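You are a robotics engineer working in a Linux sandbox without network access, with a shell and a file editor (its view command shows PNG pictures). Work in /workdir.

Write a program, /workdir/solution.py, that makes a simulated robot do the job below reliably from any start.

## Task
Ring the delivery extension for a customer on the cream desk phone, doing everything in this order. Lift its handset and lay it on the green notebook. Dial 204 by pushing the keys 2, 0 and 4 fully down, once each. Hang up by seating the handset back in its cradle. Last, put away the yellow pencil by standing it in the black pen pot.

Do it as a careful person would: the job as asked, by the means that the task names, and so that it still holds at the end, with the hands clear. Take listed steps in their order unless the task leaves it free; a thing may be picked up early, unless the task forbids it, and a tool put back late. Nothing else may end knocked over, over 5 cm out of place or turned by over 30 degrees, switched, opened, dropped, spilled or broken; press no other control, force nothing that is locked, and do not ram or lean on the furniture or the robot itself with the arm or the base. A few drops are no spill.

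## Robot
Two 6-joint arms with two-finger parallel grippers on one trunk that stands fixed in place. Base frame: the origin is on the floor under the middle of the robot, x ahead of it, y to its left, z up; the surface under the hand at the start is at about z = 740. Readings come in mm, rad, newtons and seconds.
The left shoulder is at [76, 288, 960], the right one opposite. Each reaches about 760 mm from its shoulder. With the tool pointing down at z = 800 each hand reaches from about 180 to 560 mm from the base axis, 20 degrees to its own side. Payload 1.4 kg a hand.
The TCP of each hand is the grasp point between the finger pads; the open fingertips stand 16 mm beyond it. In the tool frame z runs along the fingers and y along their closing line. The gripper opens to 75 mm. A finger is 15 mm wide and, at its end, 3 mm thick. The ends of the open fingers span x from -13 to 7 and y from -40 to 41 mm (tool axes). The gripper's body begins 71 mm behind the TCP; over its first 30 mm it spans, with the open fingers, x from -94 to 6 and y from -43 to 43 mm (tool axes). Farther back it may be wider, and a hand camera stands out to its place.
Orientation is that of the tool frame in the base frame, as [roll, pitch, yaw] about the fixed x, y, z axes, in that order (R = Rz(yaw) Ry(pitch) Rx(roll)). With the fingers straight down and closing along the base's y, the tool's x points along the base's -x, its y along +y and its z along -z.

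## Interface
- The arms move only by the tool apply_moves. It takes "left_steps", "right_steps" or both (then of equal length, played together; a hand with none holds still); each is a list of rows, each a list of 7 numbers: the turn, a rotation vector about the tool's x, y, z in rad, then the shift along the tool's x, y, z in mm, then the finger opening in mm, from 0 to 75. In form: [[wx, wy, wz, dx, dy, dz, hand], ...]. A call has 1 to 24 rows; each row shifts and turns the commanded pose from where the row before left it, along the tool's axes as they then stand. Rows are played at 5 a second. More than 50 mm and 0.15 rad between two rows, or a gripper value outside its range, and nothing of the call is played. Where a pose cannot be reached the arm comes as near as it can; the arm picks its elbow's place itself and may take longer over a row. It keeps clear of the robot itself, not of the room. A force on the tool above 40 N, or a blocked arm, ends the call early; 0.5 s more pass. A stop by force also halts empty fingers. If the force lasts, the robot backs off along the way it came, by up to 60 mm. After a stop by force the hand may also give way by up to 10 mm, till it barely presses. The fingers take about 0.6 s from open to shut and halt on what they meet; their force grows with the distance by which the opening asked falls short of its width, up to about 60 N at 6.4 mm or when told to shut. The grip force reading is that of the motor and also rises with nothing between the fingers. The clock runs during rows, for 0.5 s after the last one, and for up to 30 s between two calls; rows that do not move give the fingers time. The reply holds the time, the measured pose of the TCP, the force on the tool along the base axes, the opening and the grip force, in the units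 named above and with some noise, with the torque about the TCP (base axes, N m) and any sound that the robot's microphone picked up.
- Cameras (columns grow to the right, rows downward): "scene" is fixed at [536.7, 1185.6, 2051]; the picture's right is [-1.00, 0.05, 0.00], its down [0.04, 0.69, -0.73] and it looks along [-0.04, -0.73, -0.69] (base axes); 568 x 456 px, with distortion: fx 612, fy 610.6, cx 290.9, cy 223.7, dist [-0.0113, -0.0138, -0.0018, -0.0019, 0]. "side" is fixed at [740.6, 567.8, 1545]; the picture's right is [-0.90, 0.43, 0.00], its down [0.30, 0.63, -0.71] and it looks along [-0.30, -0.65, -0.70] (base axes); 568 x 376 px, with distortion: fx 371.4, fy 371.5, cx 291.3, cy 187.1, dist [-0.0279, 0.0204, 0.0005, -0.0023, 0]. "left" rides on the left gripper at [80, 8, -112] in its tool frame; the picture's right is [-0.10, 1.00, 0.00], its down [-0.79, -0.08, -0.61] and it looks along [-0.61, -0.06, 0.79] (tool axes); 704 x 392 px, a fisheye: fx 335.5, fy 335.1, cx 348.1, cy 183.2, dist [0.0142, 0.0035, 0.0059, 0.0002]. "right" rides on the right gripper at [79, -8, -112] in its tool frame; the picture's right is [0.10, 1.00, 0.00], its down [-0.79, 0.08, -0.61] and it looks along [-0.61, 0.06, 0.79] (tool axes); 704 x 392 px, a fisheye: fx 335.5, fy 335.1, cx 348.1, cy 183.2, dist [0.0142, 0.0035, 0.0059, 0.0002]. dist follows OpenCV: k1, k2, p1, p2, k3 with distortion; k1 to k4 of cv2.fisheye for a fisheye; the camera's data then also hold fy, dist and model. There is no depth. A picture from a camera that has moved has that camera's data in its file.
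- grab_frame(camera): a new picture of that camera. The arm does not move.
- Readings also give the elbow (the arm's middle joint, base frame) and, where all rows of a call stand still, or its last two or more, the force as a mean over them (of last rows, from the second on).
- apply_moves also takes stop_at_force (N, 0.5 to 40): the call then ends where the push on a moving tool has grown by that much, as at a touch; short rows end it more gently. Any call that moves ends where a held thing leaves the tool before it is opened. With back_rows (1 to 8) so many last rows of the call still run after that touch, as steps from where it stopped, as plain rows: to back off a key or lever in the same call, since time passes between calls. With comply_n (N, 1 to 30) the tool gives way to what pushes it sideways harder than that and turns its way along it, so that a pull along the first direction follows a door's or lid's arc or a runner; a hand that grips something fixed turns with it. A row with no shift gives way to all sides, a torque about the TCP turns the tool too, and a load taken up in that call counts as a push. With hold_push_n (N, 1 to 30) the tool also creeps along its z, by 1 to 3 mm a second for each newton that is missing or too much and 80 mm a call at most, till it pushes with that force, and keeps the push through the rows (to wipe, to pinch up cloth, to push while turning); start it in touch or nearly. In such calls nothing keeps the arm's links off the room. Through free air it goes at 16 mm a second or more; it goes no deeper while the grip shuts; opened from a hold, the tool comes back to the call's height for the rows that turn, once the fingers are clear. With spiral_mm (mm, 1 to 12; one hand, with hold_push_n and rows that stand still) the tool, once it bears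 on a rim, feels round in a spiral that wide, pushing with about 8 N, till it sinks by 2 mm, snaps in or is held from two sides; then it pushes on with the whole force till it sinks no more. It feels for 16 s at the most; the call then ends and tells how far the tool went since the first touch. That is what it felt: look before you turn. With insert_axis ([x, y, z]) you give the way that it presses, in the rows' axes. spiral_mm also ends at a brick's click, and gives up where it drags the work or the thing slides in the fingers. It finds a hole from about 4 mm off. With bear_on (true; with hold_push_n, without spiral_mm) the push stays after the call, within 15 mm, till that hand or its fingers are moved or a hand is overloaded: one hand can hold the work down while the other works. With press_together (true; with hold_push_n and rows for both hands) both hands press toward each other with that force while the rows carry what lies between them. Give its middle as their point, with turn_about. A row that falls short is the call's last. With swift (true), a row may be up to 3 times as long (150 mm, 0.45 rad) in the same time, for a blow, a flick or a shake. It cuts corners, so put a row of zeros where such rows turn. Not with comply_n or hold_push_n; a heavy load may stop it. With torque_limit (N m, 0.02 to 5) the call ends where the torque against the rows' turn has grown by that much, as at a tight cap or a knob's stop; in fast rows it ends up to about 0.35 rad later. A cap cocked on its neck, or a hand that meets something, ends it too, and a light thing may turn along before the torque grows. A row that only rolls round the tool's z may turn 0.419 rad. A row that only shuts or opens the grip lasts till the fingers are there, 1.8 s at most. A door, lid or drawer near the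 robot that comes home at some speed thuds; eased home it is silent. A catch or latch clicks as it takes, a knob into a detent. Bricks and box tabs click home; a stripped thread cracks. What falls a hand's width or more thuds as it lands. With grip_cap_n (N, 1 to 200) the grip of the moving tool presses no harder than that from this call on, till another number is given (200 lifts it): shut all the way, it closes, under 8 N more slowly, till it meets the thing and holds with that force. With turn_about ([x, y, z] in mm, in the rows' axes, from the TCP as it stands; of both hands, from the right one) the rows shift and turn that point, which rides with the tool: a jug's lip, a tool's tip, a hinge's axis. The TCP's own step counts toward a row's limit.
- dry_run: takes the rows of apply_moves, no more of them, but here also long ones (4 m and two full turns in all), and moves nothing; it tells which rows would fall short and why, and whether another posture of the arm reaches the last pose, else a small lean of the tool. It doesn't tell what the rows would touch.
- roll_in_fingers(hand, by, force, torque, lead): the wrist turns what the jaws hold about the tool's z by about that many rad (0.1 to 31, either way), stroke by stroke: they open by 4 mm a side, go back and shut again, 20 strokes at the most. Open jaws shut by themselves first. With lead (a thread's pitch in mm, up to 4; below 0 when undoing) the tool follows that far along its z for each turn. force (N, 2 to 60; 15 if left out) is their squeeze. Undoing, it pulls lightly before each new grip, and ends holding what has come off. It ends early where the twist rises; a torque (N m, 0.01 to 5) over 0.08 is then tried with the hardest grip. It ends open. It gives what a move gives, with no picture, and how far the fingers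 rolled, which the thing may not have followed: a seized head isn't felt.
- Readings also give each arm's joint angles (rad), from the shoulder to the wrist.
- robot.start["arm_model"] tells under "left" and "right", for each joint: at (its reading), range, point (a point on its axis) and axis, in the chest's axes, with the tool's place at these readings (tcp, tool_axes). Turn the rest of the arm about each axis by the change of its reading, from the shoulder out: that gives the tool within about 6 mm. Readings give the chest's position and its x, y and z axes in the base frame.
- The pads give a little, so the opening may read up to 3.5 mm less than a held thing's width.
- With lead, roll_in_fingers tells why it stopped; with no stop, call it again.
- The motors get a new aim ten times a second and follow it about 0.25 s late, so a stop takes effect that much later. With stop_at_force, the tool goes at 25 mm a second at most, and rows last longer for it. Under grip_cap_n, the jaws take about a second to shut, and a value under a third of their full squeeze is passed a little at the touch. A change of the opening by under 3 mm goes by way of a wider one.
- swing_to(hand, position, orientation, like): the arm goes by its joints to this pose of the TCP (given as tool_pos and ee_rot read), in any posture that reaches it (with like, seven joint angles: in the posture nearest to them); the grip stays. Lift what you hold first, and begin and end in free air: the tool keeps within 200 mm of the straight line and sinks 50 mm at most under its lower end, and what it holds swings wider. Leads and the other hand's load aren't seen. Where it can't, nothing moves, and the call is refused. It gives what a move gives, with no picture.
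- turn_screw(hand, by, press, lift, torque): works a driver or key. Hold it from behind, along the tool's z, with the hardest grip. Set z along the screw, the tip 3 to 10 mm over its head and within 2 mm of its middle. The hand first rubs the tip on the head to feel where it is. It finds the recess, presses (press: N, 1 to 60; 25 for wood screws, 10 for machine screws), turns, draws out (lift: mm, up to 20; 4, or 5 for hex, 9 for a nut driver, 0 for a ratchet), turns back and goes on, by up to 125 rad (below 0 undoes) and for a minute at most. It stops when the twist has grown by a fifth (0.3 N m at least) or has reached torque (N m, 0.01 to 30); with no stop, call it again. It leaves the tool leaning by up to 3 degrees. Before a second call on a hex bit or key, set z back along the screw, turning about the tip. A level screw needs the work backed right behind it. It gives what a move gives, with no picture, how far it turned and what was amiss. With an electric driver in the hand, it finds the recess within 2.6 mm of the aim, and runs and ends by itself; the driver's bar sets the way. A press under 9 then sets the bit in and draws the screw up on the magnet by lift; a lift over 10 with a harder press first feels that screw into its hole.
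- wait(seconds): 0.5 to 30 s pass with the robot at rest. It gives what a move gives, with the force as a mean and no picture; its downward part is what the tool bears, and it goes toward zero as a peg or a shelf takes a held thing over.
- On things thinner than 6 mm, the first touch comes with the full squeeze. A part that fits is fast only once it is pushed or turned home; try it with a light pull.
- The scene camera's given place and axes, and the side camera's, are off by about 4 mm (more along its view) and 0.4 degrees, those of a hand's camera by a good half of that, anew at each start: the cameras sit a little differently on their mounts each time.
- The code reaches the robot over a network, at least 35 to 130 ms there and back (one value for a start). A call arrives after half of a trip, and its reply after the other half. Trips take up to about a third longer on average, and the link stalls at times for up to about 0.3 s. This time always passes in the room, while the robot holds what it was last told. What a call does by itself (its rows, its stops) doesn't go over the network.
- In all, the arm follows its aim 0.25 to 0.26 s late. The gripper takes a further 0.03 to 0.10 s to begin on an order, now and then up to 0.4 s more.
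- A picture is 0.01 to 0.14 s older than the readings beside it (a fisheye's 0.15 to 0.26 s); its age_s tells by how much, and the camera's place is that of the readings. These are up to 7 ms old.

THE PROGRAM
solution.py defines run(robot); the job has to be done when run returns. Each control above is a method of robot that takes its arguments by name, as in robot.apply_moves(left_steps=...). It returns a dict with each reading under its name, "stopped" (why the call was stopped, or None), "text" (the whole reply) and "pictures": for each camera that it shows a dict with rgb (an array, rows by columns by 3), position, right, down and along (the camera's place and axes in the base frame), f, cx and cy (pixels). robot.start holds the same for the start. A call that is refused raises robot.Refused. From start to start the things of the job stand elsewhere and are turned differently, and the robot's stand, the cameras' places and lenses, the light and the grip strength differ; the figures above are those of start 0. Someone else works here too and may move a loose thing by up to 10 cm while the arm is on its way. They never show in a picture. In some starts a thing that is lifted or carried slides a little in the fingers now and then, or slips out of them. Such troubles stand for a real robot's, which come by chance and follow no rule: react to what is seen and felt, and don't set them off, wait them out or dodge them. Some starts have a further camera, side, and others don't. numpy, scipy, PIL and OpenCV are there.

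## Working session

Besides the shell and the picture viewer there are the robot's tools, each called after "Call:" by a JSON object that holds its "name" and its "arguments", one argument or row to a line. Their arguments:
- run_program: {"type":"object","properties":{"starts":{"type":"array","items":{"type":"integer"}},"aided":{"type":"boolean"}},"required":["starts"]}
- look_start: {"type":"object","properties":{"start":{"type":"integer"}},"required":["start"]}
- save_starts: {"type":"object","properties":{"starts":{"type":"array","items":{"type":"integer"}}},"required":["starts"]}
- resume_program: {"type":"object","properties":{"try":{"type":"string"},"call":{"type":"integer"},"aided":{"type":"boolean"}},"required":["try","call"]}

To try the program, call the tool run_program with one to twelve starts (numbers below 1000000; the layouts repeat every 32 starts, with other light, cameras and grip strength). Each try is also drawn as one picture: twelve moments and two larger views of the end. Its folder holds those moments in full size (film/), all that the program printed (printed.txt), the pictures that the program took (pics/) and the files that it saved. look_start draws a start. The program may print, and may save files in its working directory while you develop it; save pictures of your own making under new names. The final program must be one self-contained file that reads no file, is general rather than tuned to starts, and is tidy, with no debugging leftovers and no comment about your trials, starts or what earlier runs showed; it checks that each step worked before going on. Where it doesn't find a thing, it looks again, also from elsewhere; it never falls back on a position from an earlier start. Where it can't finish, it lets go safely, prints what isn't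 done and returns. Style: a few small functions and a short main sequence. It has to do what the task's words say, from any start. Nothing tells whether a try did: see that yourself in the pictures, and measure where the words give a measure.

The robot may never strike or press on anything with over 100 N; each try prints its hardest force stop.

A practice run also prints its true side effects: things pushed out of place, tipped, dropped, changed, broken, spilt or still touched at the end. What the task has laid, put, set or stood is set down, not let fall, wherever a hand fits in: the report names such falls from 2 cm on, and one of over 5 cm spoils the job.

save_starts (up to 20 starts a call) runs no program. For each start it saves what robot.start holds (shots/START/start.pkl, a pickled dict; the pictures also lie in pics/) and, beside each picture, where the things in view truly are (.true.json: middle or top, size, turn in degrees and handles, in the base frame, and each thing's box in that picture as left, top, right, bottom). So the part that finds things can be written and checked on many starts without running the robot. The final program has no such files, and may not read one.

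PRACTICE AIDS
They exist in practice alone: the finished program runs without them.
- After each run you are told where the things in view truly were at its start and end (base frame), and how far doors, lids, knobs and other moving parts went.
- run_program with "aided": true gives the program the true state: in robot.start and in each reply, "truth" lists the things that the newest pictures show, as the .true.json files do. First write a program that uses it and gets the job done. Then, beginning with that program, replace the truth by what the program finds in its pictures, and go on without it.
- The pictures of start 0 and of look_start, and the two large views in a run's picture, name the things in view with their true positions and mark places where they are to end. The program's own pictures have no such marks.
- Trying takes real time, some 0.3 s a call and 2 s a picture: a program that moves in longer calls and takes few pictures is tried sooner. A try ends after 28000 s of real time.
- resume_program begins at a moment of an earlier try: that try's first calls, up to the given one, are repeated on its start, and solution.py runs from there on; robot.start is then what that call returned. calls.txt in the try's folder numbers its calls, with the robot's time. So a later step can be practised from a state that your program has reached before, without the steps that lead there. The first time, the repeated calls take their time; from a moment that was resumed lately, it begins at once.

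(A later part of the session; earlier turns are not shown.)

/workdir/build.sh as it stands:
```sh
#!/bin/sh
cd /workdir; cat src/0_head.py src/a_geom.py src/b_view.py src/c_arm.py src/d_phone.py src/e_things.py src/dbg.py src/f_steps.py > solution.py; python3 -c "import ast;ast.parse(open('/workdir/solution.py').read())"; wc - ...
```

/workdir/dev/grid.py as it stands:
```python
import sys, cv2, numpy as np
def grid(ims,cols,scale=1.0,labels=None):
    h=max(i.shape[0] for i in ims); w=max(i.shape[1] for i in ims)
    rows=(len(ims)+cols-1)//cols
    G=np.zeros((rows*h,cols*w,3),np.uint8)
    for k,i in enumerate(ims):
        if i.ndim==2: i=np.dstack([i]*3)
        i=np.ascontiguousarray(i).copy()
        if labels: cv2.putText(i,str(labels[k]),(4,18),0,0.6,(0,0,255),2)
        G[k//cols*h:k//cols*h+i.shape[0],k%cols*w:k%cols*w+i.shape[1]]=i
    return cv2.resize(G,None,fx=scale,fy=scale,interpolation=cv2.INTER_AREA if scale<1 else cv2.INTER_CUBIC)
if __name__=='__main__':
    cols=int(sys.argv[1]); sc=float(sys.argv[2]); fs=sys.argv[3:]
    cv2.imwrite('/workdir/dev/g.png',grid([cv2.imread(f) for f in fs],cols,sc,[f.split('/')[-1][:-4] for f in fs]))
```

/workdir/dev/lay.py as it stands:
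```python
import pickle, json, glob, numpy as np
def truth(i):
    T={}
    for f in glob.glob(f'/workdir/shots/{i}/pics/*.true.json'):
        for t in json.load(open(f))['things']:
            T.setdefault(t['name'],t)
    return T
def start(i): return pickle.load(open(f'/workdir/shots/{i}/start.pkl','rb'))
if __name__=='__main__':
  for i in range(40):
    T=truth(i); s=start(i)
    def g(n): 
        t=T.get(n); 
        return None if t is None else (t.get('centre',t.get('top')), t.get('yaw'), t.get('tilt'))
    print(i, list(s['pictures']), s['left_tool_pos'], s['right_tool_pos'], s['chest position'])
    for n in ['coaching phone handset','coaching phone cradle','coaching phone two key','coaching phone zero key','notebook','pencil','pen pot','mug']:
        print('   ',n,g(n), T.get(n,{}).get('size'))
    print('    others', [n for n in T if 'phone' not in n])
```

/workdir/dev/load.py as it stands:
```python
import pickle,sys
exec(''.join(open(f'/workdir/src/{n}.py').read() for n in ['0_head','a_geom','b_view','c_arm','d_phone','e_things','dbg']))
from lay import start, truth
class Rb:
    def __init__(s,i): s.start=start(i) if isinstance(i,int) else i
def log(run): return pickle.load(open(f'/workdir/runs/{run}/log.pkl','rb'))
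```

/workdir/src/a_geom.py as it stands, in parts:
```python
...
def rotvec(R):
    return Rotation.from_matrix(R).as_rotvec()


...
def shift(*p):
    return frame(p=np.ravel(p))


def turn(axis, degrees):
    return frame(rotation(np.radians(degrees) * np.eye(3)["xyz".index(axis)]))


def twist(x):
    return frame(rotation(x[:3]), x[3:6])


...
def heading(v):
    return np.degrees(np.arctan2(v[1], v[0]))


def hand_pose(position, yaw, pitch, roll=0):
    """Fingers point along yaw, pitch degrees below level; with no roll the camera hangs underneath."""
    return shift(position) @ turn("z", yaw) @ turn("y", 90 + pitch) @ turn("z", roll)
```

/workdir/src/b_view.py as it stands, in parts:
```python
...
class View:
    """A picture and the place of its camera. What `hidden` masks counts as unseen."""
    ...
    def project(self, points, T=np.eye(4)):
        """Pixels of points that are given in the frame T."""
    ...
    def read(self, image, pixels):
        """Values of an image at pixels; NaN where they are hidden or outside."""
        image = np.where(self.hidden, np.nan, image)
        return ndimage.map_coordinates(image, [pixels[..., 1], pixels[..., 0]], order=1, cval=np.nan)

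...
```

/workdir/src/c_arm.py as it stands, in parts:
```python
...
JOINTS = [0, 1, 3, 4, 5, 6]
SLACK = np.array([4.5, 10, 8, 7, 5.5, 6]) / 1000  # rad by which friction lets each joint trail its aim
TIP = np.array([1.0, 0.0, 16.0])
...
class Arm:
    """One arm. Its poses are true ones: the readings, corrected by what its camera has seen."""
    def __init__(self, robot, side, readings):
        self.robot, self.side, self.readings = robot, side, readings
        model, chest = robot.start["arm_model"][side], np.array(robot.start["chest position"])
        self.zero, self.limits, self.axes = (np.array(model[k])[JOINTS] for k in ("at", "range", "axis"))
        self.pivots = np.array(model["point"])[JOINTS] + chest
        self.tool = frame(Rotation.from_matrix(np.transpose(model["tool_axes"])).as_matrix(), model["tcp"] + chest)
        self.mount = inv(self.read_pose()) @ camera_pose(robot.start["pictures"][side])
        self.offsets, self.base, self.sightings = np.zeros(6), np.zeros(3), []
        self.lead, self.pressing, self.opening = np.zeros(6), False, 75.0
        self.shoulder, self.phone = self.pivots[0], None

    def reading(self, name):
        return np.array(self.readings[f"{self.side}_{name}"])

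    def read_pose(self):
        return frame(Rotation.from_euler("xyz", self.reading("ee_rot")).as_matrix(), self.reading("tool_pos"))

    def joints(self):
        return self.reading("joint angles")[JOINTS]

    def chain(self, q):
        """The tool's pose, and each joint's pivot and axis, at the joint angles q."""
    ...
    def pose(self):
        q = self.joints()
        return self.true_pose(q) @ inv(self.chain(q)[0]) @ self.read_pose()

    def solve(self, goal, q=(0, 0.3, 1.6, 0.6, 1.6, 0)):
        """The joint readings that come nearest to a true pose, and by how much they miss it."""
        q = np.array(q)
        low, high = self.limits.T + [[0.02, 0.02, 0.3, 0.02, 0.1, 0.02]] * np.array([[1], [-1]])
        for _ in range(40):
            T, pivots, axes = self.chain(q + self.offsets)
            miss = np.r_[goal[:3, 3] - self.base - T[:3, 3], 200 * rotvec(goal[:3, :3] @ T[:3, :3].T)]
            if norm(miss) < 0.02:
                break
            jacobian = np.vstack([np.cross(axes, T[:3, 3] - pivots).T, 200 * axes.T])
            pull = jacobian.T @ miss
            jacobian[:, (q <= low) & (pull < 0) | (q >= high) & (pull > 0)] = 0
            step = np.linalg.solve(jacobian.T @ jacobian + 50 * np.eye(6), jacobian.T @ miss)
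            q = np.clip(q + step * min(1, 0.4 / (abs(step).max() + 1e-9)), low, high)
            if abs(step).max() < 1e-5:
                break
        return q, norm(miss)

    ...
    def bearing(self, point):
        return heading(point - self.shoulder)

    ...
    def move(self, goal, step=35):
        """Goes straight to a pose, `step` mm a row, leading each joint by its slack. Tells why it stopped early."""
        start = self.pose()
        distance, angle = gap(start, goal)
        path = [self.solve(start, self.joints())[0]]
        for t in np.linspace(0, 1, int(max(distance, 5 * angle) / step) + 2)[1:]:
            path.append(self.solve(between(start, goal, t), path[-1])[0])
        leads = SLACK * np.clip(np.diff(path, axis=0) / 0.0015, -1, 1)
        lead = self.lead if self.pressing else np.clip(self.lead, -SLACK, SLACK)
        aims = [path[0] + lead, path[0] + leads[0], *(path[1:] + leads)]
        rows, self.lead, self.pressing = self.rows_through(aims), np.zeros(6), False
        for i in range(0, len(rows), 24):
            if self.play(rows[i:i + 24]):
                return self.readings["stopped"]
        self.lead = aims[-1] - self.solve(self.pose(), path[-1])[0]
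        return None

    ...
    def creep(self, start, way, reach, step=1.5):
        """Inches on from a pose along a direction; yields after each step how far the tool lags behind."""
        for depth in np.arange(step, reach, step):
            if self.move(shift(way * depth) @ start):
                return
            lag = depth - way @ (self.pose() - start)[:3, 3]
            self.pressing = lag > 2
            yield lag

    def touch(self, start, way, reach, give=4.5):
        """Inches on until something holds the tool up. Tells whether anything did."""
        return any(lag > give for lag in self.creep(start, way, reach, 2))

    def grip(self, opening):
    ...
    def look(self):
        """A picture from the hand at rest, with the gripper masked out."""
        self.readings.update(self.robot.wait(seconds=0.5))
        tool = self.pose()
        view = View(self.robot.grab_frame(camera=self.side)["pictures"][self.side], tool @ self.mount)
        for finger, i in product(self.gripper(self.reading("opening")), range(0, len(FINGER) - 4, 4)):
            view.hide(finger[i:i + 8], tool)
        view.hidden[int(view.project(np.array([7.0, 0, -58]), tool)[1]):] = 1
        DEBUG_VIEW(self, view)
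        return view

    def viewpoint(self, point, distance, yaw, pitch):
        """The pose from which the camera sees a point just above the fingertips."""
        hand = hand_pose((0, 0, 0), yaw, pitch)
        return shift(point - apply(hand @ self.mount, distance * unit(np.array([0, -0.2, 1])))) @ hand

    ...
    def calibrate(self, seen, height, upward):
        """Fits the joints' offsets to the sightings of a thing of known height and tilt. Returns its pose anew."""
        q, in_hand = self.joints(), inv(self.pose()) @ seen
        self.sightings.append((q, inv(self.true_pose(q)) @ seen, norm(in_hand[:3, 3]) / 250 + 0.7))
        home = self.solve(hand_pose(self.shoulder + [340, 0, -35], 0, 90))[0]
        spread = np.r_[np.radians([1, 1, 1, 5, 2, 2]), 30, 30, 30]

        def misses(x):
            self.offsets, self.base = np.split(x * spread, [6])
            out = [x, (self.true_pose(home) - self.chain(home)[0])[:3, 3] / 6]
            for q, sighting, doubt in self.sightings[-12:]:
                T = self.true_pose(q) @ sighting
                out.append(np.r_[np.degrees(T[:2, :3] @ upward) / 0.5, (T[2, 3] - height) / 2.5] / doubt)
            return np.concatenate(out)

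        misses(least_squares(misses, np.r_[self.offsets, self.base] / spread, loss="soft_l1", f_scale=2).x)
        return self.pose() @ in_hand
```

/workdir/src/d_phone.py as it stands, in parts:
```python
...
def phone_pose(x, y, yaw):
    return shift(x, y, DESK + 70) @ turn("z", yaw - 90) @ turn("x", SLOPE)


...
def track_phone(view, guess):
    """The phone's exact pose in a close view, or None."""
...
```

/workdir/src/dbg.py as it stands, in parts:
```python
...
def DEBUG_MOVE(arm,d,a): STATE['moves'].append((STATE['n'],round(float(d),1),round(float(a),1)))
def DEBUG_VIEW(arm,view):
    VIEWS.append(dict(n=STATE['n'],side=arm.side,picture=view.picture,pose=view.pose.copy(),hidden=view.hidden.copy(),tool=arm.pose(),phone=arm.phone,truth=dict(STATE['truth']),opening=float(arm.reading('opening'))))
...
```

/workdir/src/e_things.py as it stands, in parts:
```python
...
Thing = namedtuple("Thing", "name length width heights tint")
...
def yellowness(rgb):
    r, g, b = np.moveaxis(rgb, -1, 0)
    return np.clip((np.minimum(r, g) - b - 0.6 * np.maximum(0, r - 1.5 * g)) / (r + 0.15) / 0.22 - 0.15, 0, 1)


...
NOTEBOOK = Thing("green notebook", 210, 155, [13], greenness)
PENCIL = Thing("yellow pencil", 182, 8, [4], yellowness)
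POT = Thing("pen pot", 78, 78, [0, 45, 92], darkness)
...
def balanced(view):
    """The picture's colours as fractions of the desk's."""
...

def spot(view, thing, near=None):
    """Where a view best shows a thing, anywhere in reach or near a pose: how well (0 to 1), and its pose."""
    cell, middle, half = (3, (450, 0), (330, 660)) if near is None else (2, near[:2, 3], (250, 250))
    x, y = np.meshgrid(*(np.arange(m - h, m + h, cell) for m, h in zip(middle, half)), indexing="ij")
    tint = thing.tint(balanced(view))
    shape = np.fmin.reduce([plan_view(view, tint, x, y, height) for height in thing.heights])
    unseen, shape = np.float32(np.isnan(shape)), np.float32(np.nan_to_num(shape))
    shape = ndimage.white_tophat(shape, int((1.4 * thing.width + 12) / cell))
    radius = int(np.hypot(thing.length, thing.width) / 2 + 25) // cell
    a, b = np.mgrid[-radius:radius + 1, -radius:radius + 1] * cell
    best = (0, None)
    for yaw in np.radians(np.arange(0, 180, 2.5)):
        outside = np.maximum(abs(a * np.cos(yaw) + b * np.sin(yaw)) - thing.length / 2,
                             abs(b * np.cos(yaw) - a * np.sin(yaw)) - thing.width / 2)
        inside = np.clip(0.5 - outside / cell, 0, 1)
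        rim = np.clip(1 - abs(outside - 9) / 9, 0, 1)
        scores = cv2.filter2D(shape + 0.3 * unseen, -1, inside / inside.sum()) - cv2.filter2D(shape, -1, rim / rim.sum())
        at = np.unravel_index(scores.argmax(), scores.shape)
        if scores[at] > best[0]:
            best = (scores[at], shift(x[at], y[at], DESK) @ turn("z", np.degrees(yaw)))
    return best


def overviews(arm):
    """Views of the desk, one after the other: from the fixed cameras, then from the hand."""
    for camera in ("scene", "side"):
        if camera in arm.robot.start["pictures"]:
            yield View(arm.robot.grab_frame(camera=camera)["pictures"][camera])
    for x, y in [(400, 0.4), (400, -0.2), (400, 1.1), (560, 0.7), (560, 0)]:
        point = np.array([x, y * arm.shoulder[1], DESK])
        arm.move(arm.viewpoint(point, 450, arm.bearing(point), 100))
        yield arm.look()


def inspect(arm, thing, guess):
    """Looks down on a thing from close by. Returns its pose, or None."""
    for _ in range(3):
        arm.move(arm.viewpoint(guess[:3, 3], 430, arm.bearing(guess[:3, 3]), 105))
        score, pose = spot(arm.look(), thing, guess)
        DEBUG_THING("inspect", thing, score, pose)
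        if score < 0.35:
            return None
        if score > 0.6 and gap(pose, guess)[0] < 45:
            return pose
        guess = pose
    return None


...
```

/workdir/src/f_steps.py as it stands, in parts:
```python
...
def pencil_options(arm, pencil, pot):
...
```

View /workdir/dev/g.png

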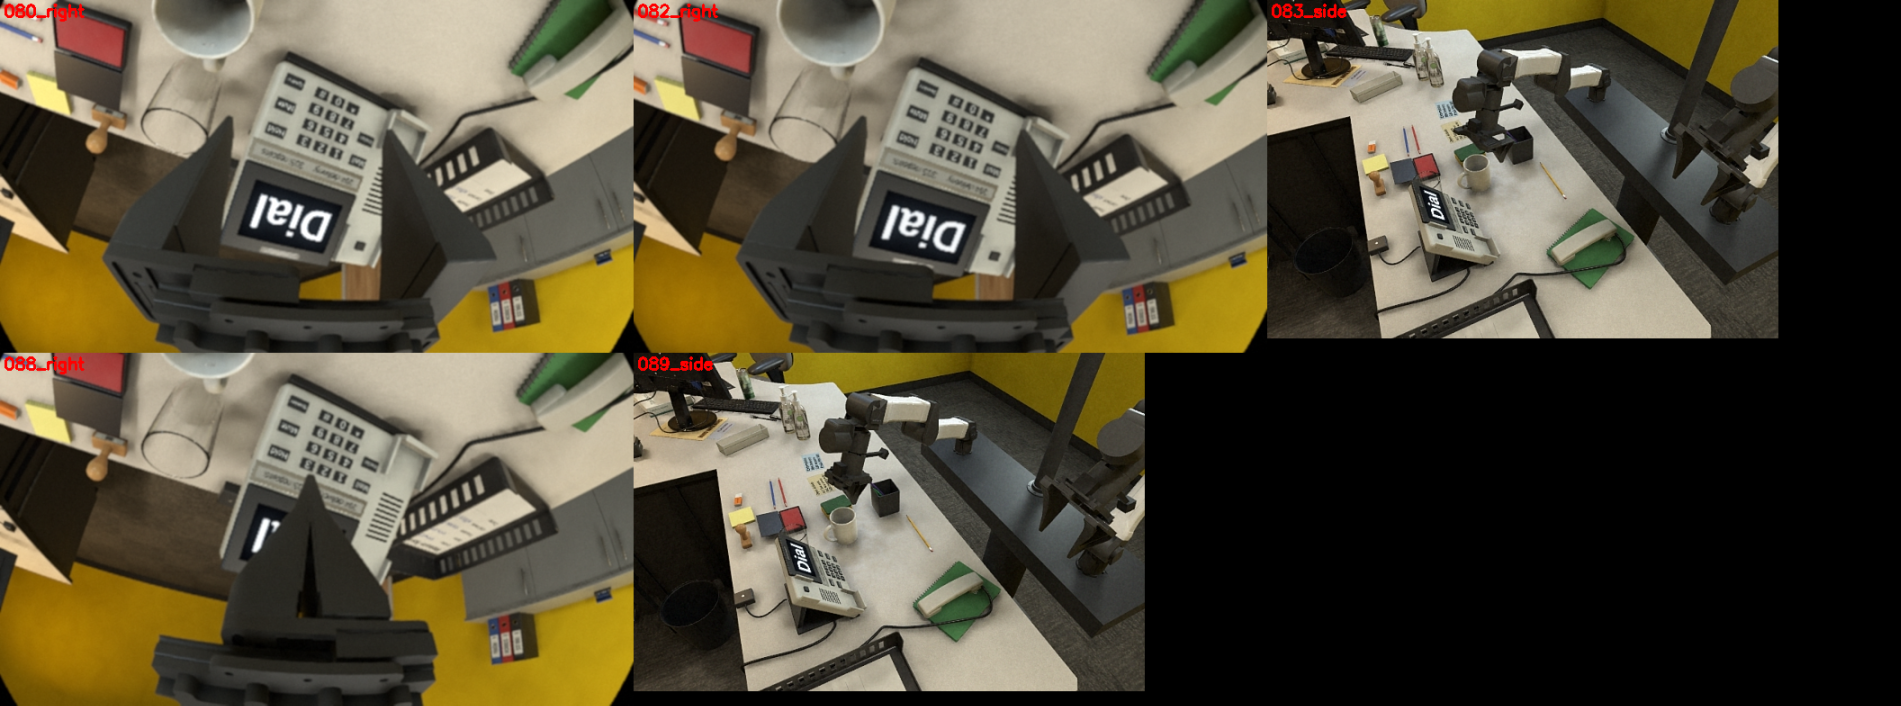

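```bash
cd /workdir/dev; cat > t5.py <<'E'
exec(open('load.py').read())
import json
from PIL import Image
DEBUG=lambda *a:None
D=log('007_start0'); L=D['log']; V=D['views']
np.set_printoptions(precision=3,linewidth=200)
rb=Rb(0); rd=dict(rb.start); A={s:Arm(rb,s,rd) for s in ('left','right')}
PH=phone_pose(681-17.6,89-103,0)
def truejoints(a,T,q):
    lim=a.limits.copy(); a.limits[2,0]=-0.6; r=a.solve(T,q); a.limits=lim; return r
for v in V:
    if v['n'] in (9,19,23,27,31,161,167,66,74,78,81,103,121):
        a=A[v['side']]; rd.update(L[v['n']-2][2])
        w=View(v['picture'],v['pose']); w.hidden=v['hidden']; P=track_phone(w,v['phone'])
        if P is None: continue
        T=PH@inv(P)@v['pose']@inv(a.mount); q=a.joints(); qt,m=truejoints(a,T,q)
        print(v['n'],v['side'][0],q,np.degrees(qt-q).round(1),round(m,1),(T-a.read_pose())[:3,3].round(1),np.degrees(rotvec(a.read_pose()[:3,:3].T@T[:3,:3])).round(1))
        if v['n']==66: v66=v
a=A['right']
for f,q in [('080',[0.412,0.909,0.377,1.225,1.566,-0.01]),('082',[0.412,0.965,0.478,1.215,1.566,-0.01]),('088',[0.412,0.946,0.485,1.199,1.566,-0.01])]:
    p=dict(v66['picture']); p['rgb']=np.array(Image.open(f'../runs/008_start0/pics/{f}_right.png').convert('RGB'))
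    w=View(p,v66['pose']); P=track_phone(w,v66['phone']); q=np.array(q)
    if P is None: print(f,None); continue
    T=PH@inv(P)@v66['pose']@inv(a.mount); qt,m=truejoints(a,T,q); R=a.chain(q)[0]
    print(f,q,np.degrees(qt-q).round(1),round(m,1),(T-R)[:3,3].round(1),np.degrees(rotvec(R[:3,:3].T@T[:3,:3])).round(1))
E
python3 t5.py
```

```text
9 l [ 0.454  1.031  0.578  1.068  1.569 -0.009] [  1.2  -9.   15.5 -10.2   1.9  -0.3] 0.0 [-7.1 -3.  10.5] [-1.5 -3.6  1.2]
19 l [ 0.449  0.728  1.592 -0.208  1.957  0.22 ] [ 1.8 -4.4  6.9 -6.1  2.3 -0.7] 0.0 [-15.8  -5.   15.9] [-0.1 -3.8  0.1]
23 l [ 0.414  0.881  1.381 -0.147  1.934  0.211] [ 1.7 -4.6  8.  -6.9  2.2 -0.7] 0.0 [-15.1  -5.4  15.9] [ 0.  -3.7  0.2]
27 l [ 0.38   1.042  1.143 -0.077  1.894  0.194] [ 1.6 -5.4  9.8 -8.   2.  -0.7] 0.0 [-15.5  -5.4  15.3] [-0.  -3.6  0.2]
31 l [ 0.422  0.791  1.372 -0.012  1.934  0.22 ] [ 1.6 -4.8  7.5 -6.   2.5 -0.6] 0.0 [-15.   -3.   14.9] [-0.5 -3.5  0.1]
66 r [ 0.412  0.911  0.375  1.227  1.566 -0.01 ] [-0.7 11.6 -7.6 13.  -0.3 -1.7] 0.1 [-26.8 -20.  -81.9] [-0.3 17.1 -0.8]
74 r [ 0.536  0.613  1.539 -0.099  1.981  1.948] [-2.1  4.2 -6.1  7.3 -2.1 -2.5] 0.0 [ 14.2 -10.9 -26.7] [ 5.2 -1.6 -3.6]
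78 r [ 0.546  0.745  1.548 -0.045  1.969  1.983] [-1.8  3.9 -6.   7.1 -1.3 -3. ] 0.0 [  9.8 -11.7 -23.3] [ 4.7 -2.  -3.7]
81 r [ 0.501  0.876  1.429 -0.077  1.95   1.936] [-1.7  4.1 -6.9  7.9 -1.4 -2.8] 0.0 [  9.2 -11.  -23.9] [ 4.9 -1.6 -3.6]
103 r [ 0.557  0.885  1.602 -0.232  1.99   1.986] [-2.1  3.8 -5.9  7.1 -1.3 -3.1] 0.0 [ 11.1 -15.  -25.2] [ 4.6 -2.3 -3.7]
121 r [ 0.555  0.918  1.4   -0.065  1.981  1.976] [-1.9  4.1 -6.9  7.7 -1.1 -2.9] 0.0 [ 11.1 -14.5 -24.1] [ 4.7 -2.3 -3.6]
161 l [ 0.401  0.878  1.29  -0.066  1.918  0.201] [ 1.7 -5.1  8.6 -7.   2.4 -0.8] 0.0 [-16.5  -5.5  15.7] [-0.3 -3.7  0.2]
167 l [ 0.393  0.97   1.178 -0.042  1.906  0.199] [ 1.3 -5.3  9.2 -7.3  2.3 -0.8] 0.0 [-14.8  -2.5  15.3] [-0.5 -3.6  0.1]
080 [ 0.412  0.909  0.377  1.225  1.566 -0.01 ] [-0.8 11.7 -7.8 13.1 -0.4 -1.8] 0.2 [-26.5 -19.8 -81.6] [-0.5 17.  -1. ]
082 [ 0.412  0.965  0.478  1.215  1.566 -0.01 ] [-0.8  6.  -5.4  8.3 -0.4 -1.7] 0.0 [-16.8 -15.3 -34.3] [-0.3  8.9 -1. ]
088 [ 0.412  0.946  0.485  1.199  1.566 -0.01 ] [-0.7  3.2 -3.2  5.4 -0.3 -1.8] 0.0 [-10.  -12.3 -18.9] [-0.1  5.5 -1.1]
```

```bash
cd /workdir/dev; cat > t6.py <<'E'
exec(open('load.py').read())
import grid
D=log('007_start0'); L=D['log']; V={v['n']:v for v in D['views']}
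ims=[]
for n in (229,238):
    v=V[n]; w=View(v['picture'],v['pose']); w.hidden=v['hidden']
    t=yellowness(balanced(w)); sc,P=spot(w,PENCIL,shift(400,-140,740)); print(sc,P[:3,3])
    im=v['picture']['rgb'][...,::-1].copy(); px=w.project(np.array([[-91,0,4],[91,0,4.]]),P).astype(int)
    for p in px: cv2.circle(im,tuple(p),5,(0,0,255),1)
    im[w.hidden>0]//=2
    ims+=[im,np.uint8(t*255)]
cv2.imwrite('g.png',grid.grid(ims,2,1))
E
python3 t6.py
```

```text
0.78214794 [ 360. -130.  740.]
0.7395366 [ 358. -124.  740.]
```

View /workdir/dev/g.png

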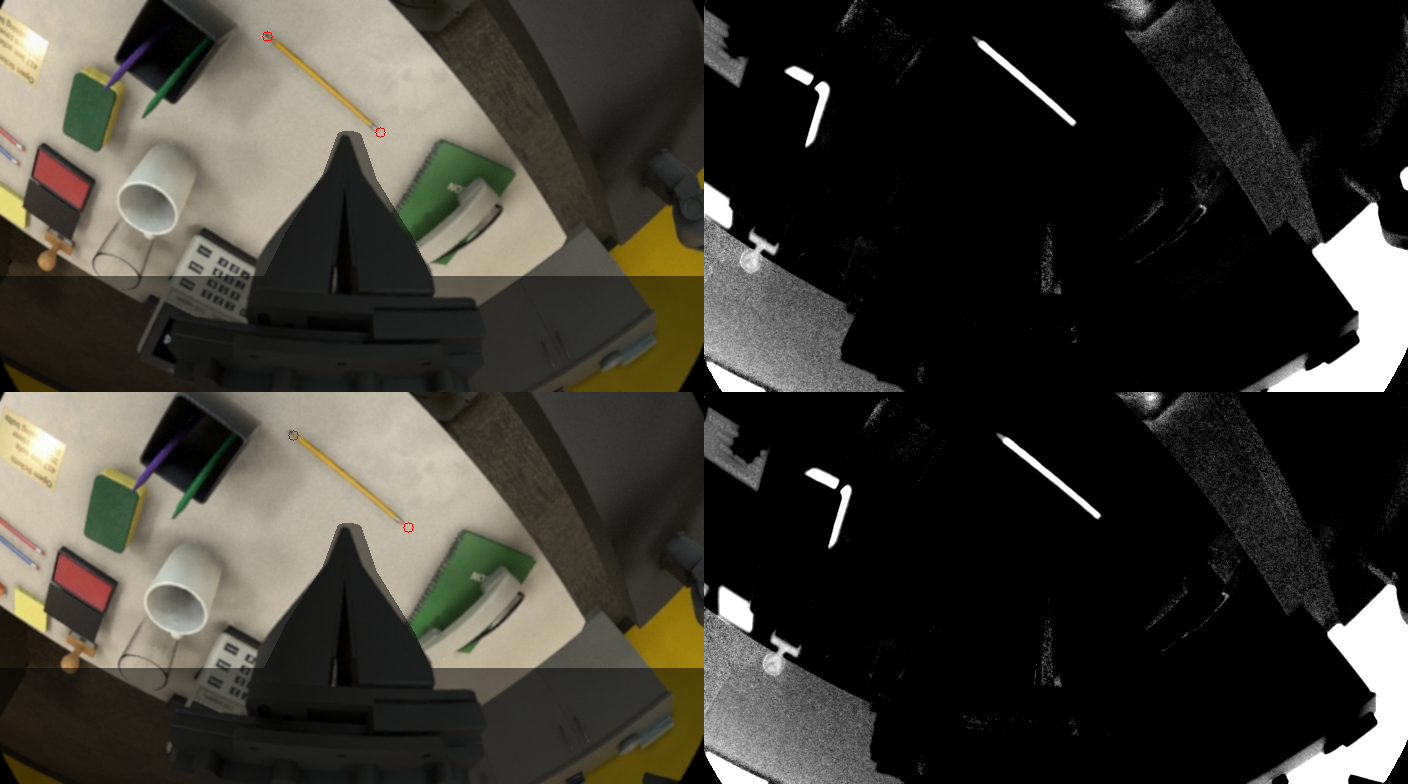

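```bash
cd /workdir/dev; cat > t7.py <<'E'
exec(open('load.py').read())
np.set_printoptions(precision=1,linewidth=200)
rows_all=[]
for run in sys.argv[1:]:
  L=log(run)['log']; i0=int(run.split('start')[1])%32
  for side in ('left','right'):
    rb=Rb(i0); rd=dict(rb.start); a=Arm(rb,side,rd); aim=None; prev=None; a.limits[:,0]-=2; a.limits[:,1]+=2
    for n,k,o in L:
        if f'{side}_tool_pos' not in o: continue
        rd.update(o)
        if aim is None or o['stopped']: aim=a.read_pose(); prev=None; continue
        if f'{side}_steps' not in k: continue
        for r in k[f'{side}_steps']: aim=aim@twist(np.array(r[:6]))
        q=a.solve(a.read_pose(),a.joints())[0]; qa=a.solve(aim,q)[0]
        T,P,ax=a.chain(q); reach=norm((P[4]-P[0])[:2])
        if prev is not None:
            dq=q-prev[0]; d=np.where(abs(dq)>0.002,np.sign(dq),0)
            if abs(dq).max()<0.12:
              for j in range(6):
                if d[j] and prev[2][j]==-d[j]: rows_all.append((j,reach,((qa-q)-prev[1])[j]*d[j]*1000))
            dd=np.where(d!=0,d,0)
        else: dd=np.zeros(6)
        prev=(q,qa-q,dd)
R=np.array(rows_all)
for j in range(6):
    for lo,hi in [(0,330),(330,420),(420,700)]:
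        x=R[(R[:,0]==j)&(R[:,1]>=lo)&(R[:,1]<hi),2]
        if len(x): print(j,lo,len(x),np.percentile(x,[25,50,75]))
E
python3 t7.py 007_start0
```

```text
0 330 13 [2.6 3.7 4.5]
0 420 25 [2.3 3.3 3.9]
1 0 1 [12.3 12.3 12.3]
1 330 4 [-16.  106.7 313.9]
1 420 13 [12.1 17.1 34.4]
2 330 14 [-29.6   7.9  13.1]
2 420 21 [ 7.3 12.4 14.1]
3 0 1 [9.8 9.8 9.8]
3 330 9 [-2.   5.4  9.2]
3 420 39 [-0.3  4.8  8.4]
4 330 7 [4.2 4.7 6.7]
4 420 25 [2.9 5.5 6.9]
5 330 8 [-22.    7.1  23.8]
5 420 35 [5.2 6.4 7.9]
```

```bash
cd /workdir; python3 - <<'E'
s=open('src/c_arm.py').read()
s=s.replace("SLACK = np.array([4.5, 10, 8, 7, 5.5, 6]) / 1000","SLACK = np.array([2.5, 10, 6.5, 4, 3.5, 4]) / 1000")
s=s.replace('''        self.shoulder, self.phone = self.pivots[0], None
''','''        self.shoulder, self.phone = self.pivots[0], None
        self.keep_within(35)

    def keep_within(self, overreach):
        """Keeps the joints off their ends and the elbow bent: nearly straight, the readings go astray."""
        self.low, self.high = self.limits.T + np.array([[1], [-1]]) * [0.05, 0.05, 0.05, 0.17, 0.15, 0.05]
        self.low[2] = 0.24 + 2 * np.arccos(1 - (11 + max(0, overreach)) / 528)
''')
s=s.replace('''        q = np.array(q)
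        low, high = self.limits.T + [[0.02, 0.02, 0.3, 0.02, 0.1, 0.02]] * np.array([[1], [-1]])
''','''        q = np.array(q)
        low, high = np.minimum(self.low, q), np.maximum(self.high, q)
''')
s=s.replace("np.clip(np.diff(path, axis=0) / 0.0015, -1, 1)","np.clip(np.diff(path, axis=0) / 0.002, -1, 1)")
s=s.replace('''            if self.move(shift(way * depth) @ start):
                return
            lag = depth - way @ (self.pose() - start)[:3, 3]
            self.pressing = lag > 2
            yield lag
''','''            if self.move(shift(way * depth) @ start):
                return
            self.pressing = True
            yield depth - way @ (self.pose() - start)[:3, 3]
''')
s=s.replace('''        return any(lag > give for lag in self.creep(start, way, reach, 2))
''','''        return any(DEBUG_LAG(lag) > give for lag in self.creep(start, way, reach, 2))
''')
s=s.replace('''        tool = self.pose()
        view = View(self.robot.grab_frame(camera=self.side)["pictures"][self.side], tool @ self.mount)
''','''        view = View(self.robot.grab_frame(camera=self.side)["pictures"][self.side])
        view.pose = self.pose() @ inv(self.read_pose()) @ view.pose
        tool = view.pose @ inv(self.mount)
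''')
s=s.replace('''        return self.pose() @ in_hand
''','''        self.keep_within(self.base[0])
        return self.pose() @ in_hand
''')
s=s.replace("home = self.solve(hand_pose(self.shoulder + [340, 0, -35], 0, 90))[0]","home = np.array([0, 0.47, 1.63, 1.04, 1.57, 0])")
open('src/c_arm.py','w').write(s)
s=open('src/e_things.py').read()
s=s.replace('PENCIL = Thing("yellow pencil", 182, 8','PENCIL = Thing("yellow pencil", 164, 8')
s=s.replace('''        scores = cv2.filter2D(shape + 0.3 * unseen, -1, inside / inside.sum()) - cv2.filter2D(shape, -1, rim / rim.sum())
''','''        scores = mean_over(shape + 0.3 * unseen, inside) - mean_over(shape, rim)
''')
s=s.replace('''def spot(view''','''def mean_over(image, weights):
    return cv2.filter2D(image, -1, weights / weights.sum(), borderType=cv2.BORDER_CONSTANT)


def spot(view''')
s=s.replace("(3, (450, 0), (330, 660))","(3, (450, 0), (280, 620))")
s=s.replace("arm.viewpoint(point, 450, arm.bearing(point), 100)","arm.viewpoint(point, 440, arm.bearing(point), 80)")
s=s.replace("arm.viewpoint(guess[:3, 3], 430, arm.bearing(guess[:3, 3]), 105)","arm.viewpoint(guess[:3, 3], 410, arm.bearing(guess[:3, 3]), 84)")
open('src/e_things.py','w').write(s)
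s=open('src/dbg.py').read()
s=s.replace("def DEBUG_VIEW","def DEBUG_LAG(x): print('%.1f'%x,end=' '); return x\ndef DEBUG_VIEW")
open('src/dbg.py','w').write(s)
E
sed -i "s/'e_things','dbg'/'e_things','dbg','f_steps'/" dev/load.py
cd dev; cat > t8.py <<'E'
exec(open('load.py').read())
np.set_printoptions(precision=2)
rb=Rb(0); rd=dict(rb.start); A={s:Arm(rb,s,rd) for s in ('left','right')}
for a in A.values(): a.keep_within(0)
for i in (0,3,8,15,29):
    T=truth(i); pencil=shift(*T['pencil']['centre'][:2],740)@turn('z',T['pencil']['yaw']-90); pot=shift(*T['pen pot']['centre'][:2],740)
    a=A['right' if i!=8 else 'left']
    print(i)
    for k,((g,yaw,fp),poses) in enumerate(pencil_options(a,pencil,pot)):
        if k%3==0: print('  ',round(heading(-(pencil@g)[:3,0])),[(a.solve(P)[0].round(2).tolist()[1:],round(float(a.solve(P)[1]))) for P in poses])
E
python3 t8.py
```

```text
0
   90 [([1.22, 0.96, 1.3, 1.82, -0.61], 0), ([0.87, 1.14, 1.37, 1.83, -0.64], 25), ([-0.24, 2.87, -0.64, 1.57, 0.0], 0), ([-0.57, 2.38, 0.18, 1.57, 0.0], 0)]
   -90 [([0.57, 2.29, 0.23, 1.16, 1.71], 0), ([0.21, 2.16, 0.71, 1.16, 1.71], 0), ([-0.24, 2.87, -0.64, 1.57, 0.0], 0), ([-0.57, 2.38, 0.18, 1.57, 0.0], 0)]
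   90 [([1.05, 1.23, 1.07, 1.74, -0.67], 0), ([0.84, 1.12, 1.37, 1.74, -0.67], 6), ([-0.09, 3.0, -1.08, 1.57, 0.0], 1), ([-0.66, 2.56, -0.06, 1.57, 0.0], 0)]
   -90 [([0.52, 2.27, 0.3, 1.32, 1.79], 0), ([0.19, 2.11, 0.79, 1.32, 1.79], 0), ([-0.09, 3.0, -1.08, 1.57, 0.0], 1), ([-0.66, 2.56, -0.06, 1.57, 0.0], 0)]
3
   90 [([1.31, 0.74, 1.37, 1.8, -0.57], 17), ([0.94, 1.0, 1.37, 1.82, -0.6], 44), ([-0.36, 2.94, -0.58, 1.57, 0.0], 0), ([-0.67, 2.42, 0.24, 1.57, 0.0], 0)]
   -90 [([0.58, 2.27, 0.17, 1.17, 1.89], 0), ([0.23, 2.14, 0.65, 1.17, 1.89], 0), ([-0.36, 2.94, -0.58, 1.57, 0.0], 0), ([-0.67, 2.42, 0.24, 1.57, 0.0], 0)]
   90 [([1.25, 0.82, 1.29, 1.72, -0.6], 0), ([0.92, 0.97, 1.37, 1.73, -0.62], 23), ([-0.27, 3.0, -0.85, 1.57, 0.0], 14), ([-0.77, 2.59, 0.01, 1.57, 0.0], 0)]
   -90 [([0.55, 2.21, 0.28, 1.33, 1.95], 0), ([0.23, 2.06, 0.75, 1.33, 1.95], 0), ([-0.27, 3.0, -0.85, 1.57, 0.0], 14), ([-0.77, 2.59, 0.01, 1.57, 0.0], 0)]
8
   135 [([0.48, 2.6, -0.09, 1.08, 2.01], 84), ([-0.02, 2.47, 0.53, 1.08, 2.01], 84), ([0.33, 2.25, -0.6, 1.57, -0.0], 0), ([0.07, 1.91, 0.02, 1.57, -0.0], 0)]
   -45 [([1.31, 0.73, 1.37, 1.65, -0.18], 35), ([0.94, 0.98, 1.37, 1.65, -0.19], 63), ([0.33, 2.25, -0.6, 1.57, -0.0], 0), ([0.07, 1.91, 0.02, 1.57, -0.0], 0)]
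   135 [([0.45, 2.5, 0.11, 1.19, 2.01], 92), ([0.03, 2.35, 0.68, 1.19, 2.01], 92), ([0.4, 2.38, -0.94, 1.57, -0.0], 0), ([0.02, 2.1, -0.29, 1.57, -0.0], 0)]
   -45 [([1.31, 0.69, 1.37, 1.62, -0.18], 9), ([0.93, 0.94, 1.37, 1.62, -0.19], 37), ([0.4, 2.38, -0.94, 1.57, -0.0], 0), ([0.02, 2.1, -0.29, 1.57, -0.0], 0)]
15
   90 [([1.03, 1.34, 1.05, 1.89, -0.84], 0), ([0.82, 1.22, 1.37, 1.89, -0.84], 2), ([0.08, 2.59, -0.68, 1.57, 0.0], 0), ([-0.25, 2.19, 0.05, 1.57, 0.0], 0)]
   -90 [([0.71, 1.99, 0.52, 1.16, 1.37], 0), ([0.42, 1.87, 0.93, 1.16, 1.37], 0), ([0.08, 2.59, -0.68, 1.57, 0.0], 0), ([-0.25, 2.19, 0.05, 1.57, 0.0], 0)]
   90 [([0.91, 1.5, 0.89, 1.78, -0.91], 0), ([0.71, 1.34, 1.25, 1.78, -0.91], 0), ([0.18, 2.72, -1.06, 1.57, 0.0], 0), ([-0.3, 2.37, -0.24, 1.57, 0.0], 0)]
   -90 [([0.64, 2.02, 0.51, 1.31, 1.46], 0), ([0.37, 1.87, 0.93, 1.31, 1.46], 0), ([0.18, 2.72, -1.06, 1.57, 0.0], 0), ([-0.3, 2.37, -0.24, 1.57, 0.0], 0)]
29
   90 [([1.32, 0.74, 1.37, 1.85, -0.7], 9), ([0.94, 1.0, 1.37, 1.86, -0.73], 36), ([0.23, 2.41, -0.64, 1.57, 0.0], 0), ([-0.07, 2.04, 0.02, 1.57, 0.0], 0)]
   -90 [([0.68, 2.05, 0.36, 1.15, 1.69], 0), ([0.38, 1.93, 0.78, 1.15, 1.69], 0), ([0.23, 2.41, -0.64, 1.57, 0.0], 0), ([-0.07, 2.04, 0.02, 1.57, 0.0], 0)]
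   90 [([1.2, 0.92, 1.21, 1.75, -0.75], 0), ([0.92, 0.97, 1.37, 1.76, -0.76], 17), ([0.3, 2.53, -1.0, 1.57, 0.0], 0), ([-0.11, 2.23, -0.28, 1.57, 0.0], 0)]
   -90 [([0.64, 2.03, 0.42, 1.31, 1.76], 0), ([0.36, 1.88, 0.85, 1.31, 1.76], 0), ([0.3, 2.53, -1.0, 1.57, 0.0], 0), ([-0.11, 2.23, -0.28, 1.57, 0.0], 0)]
```

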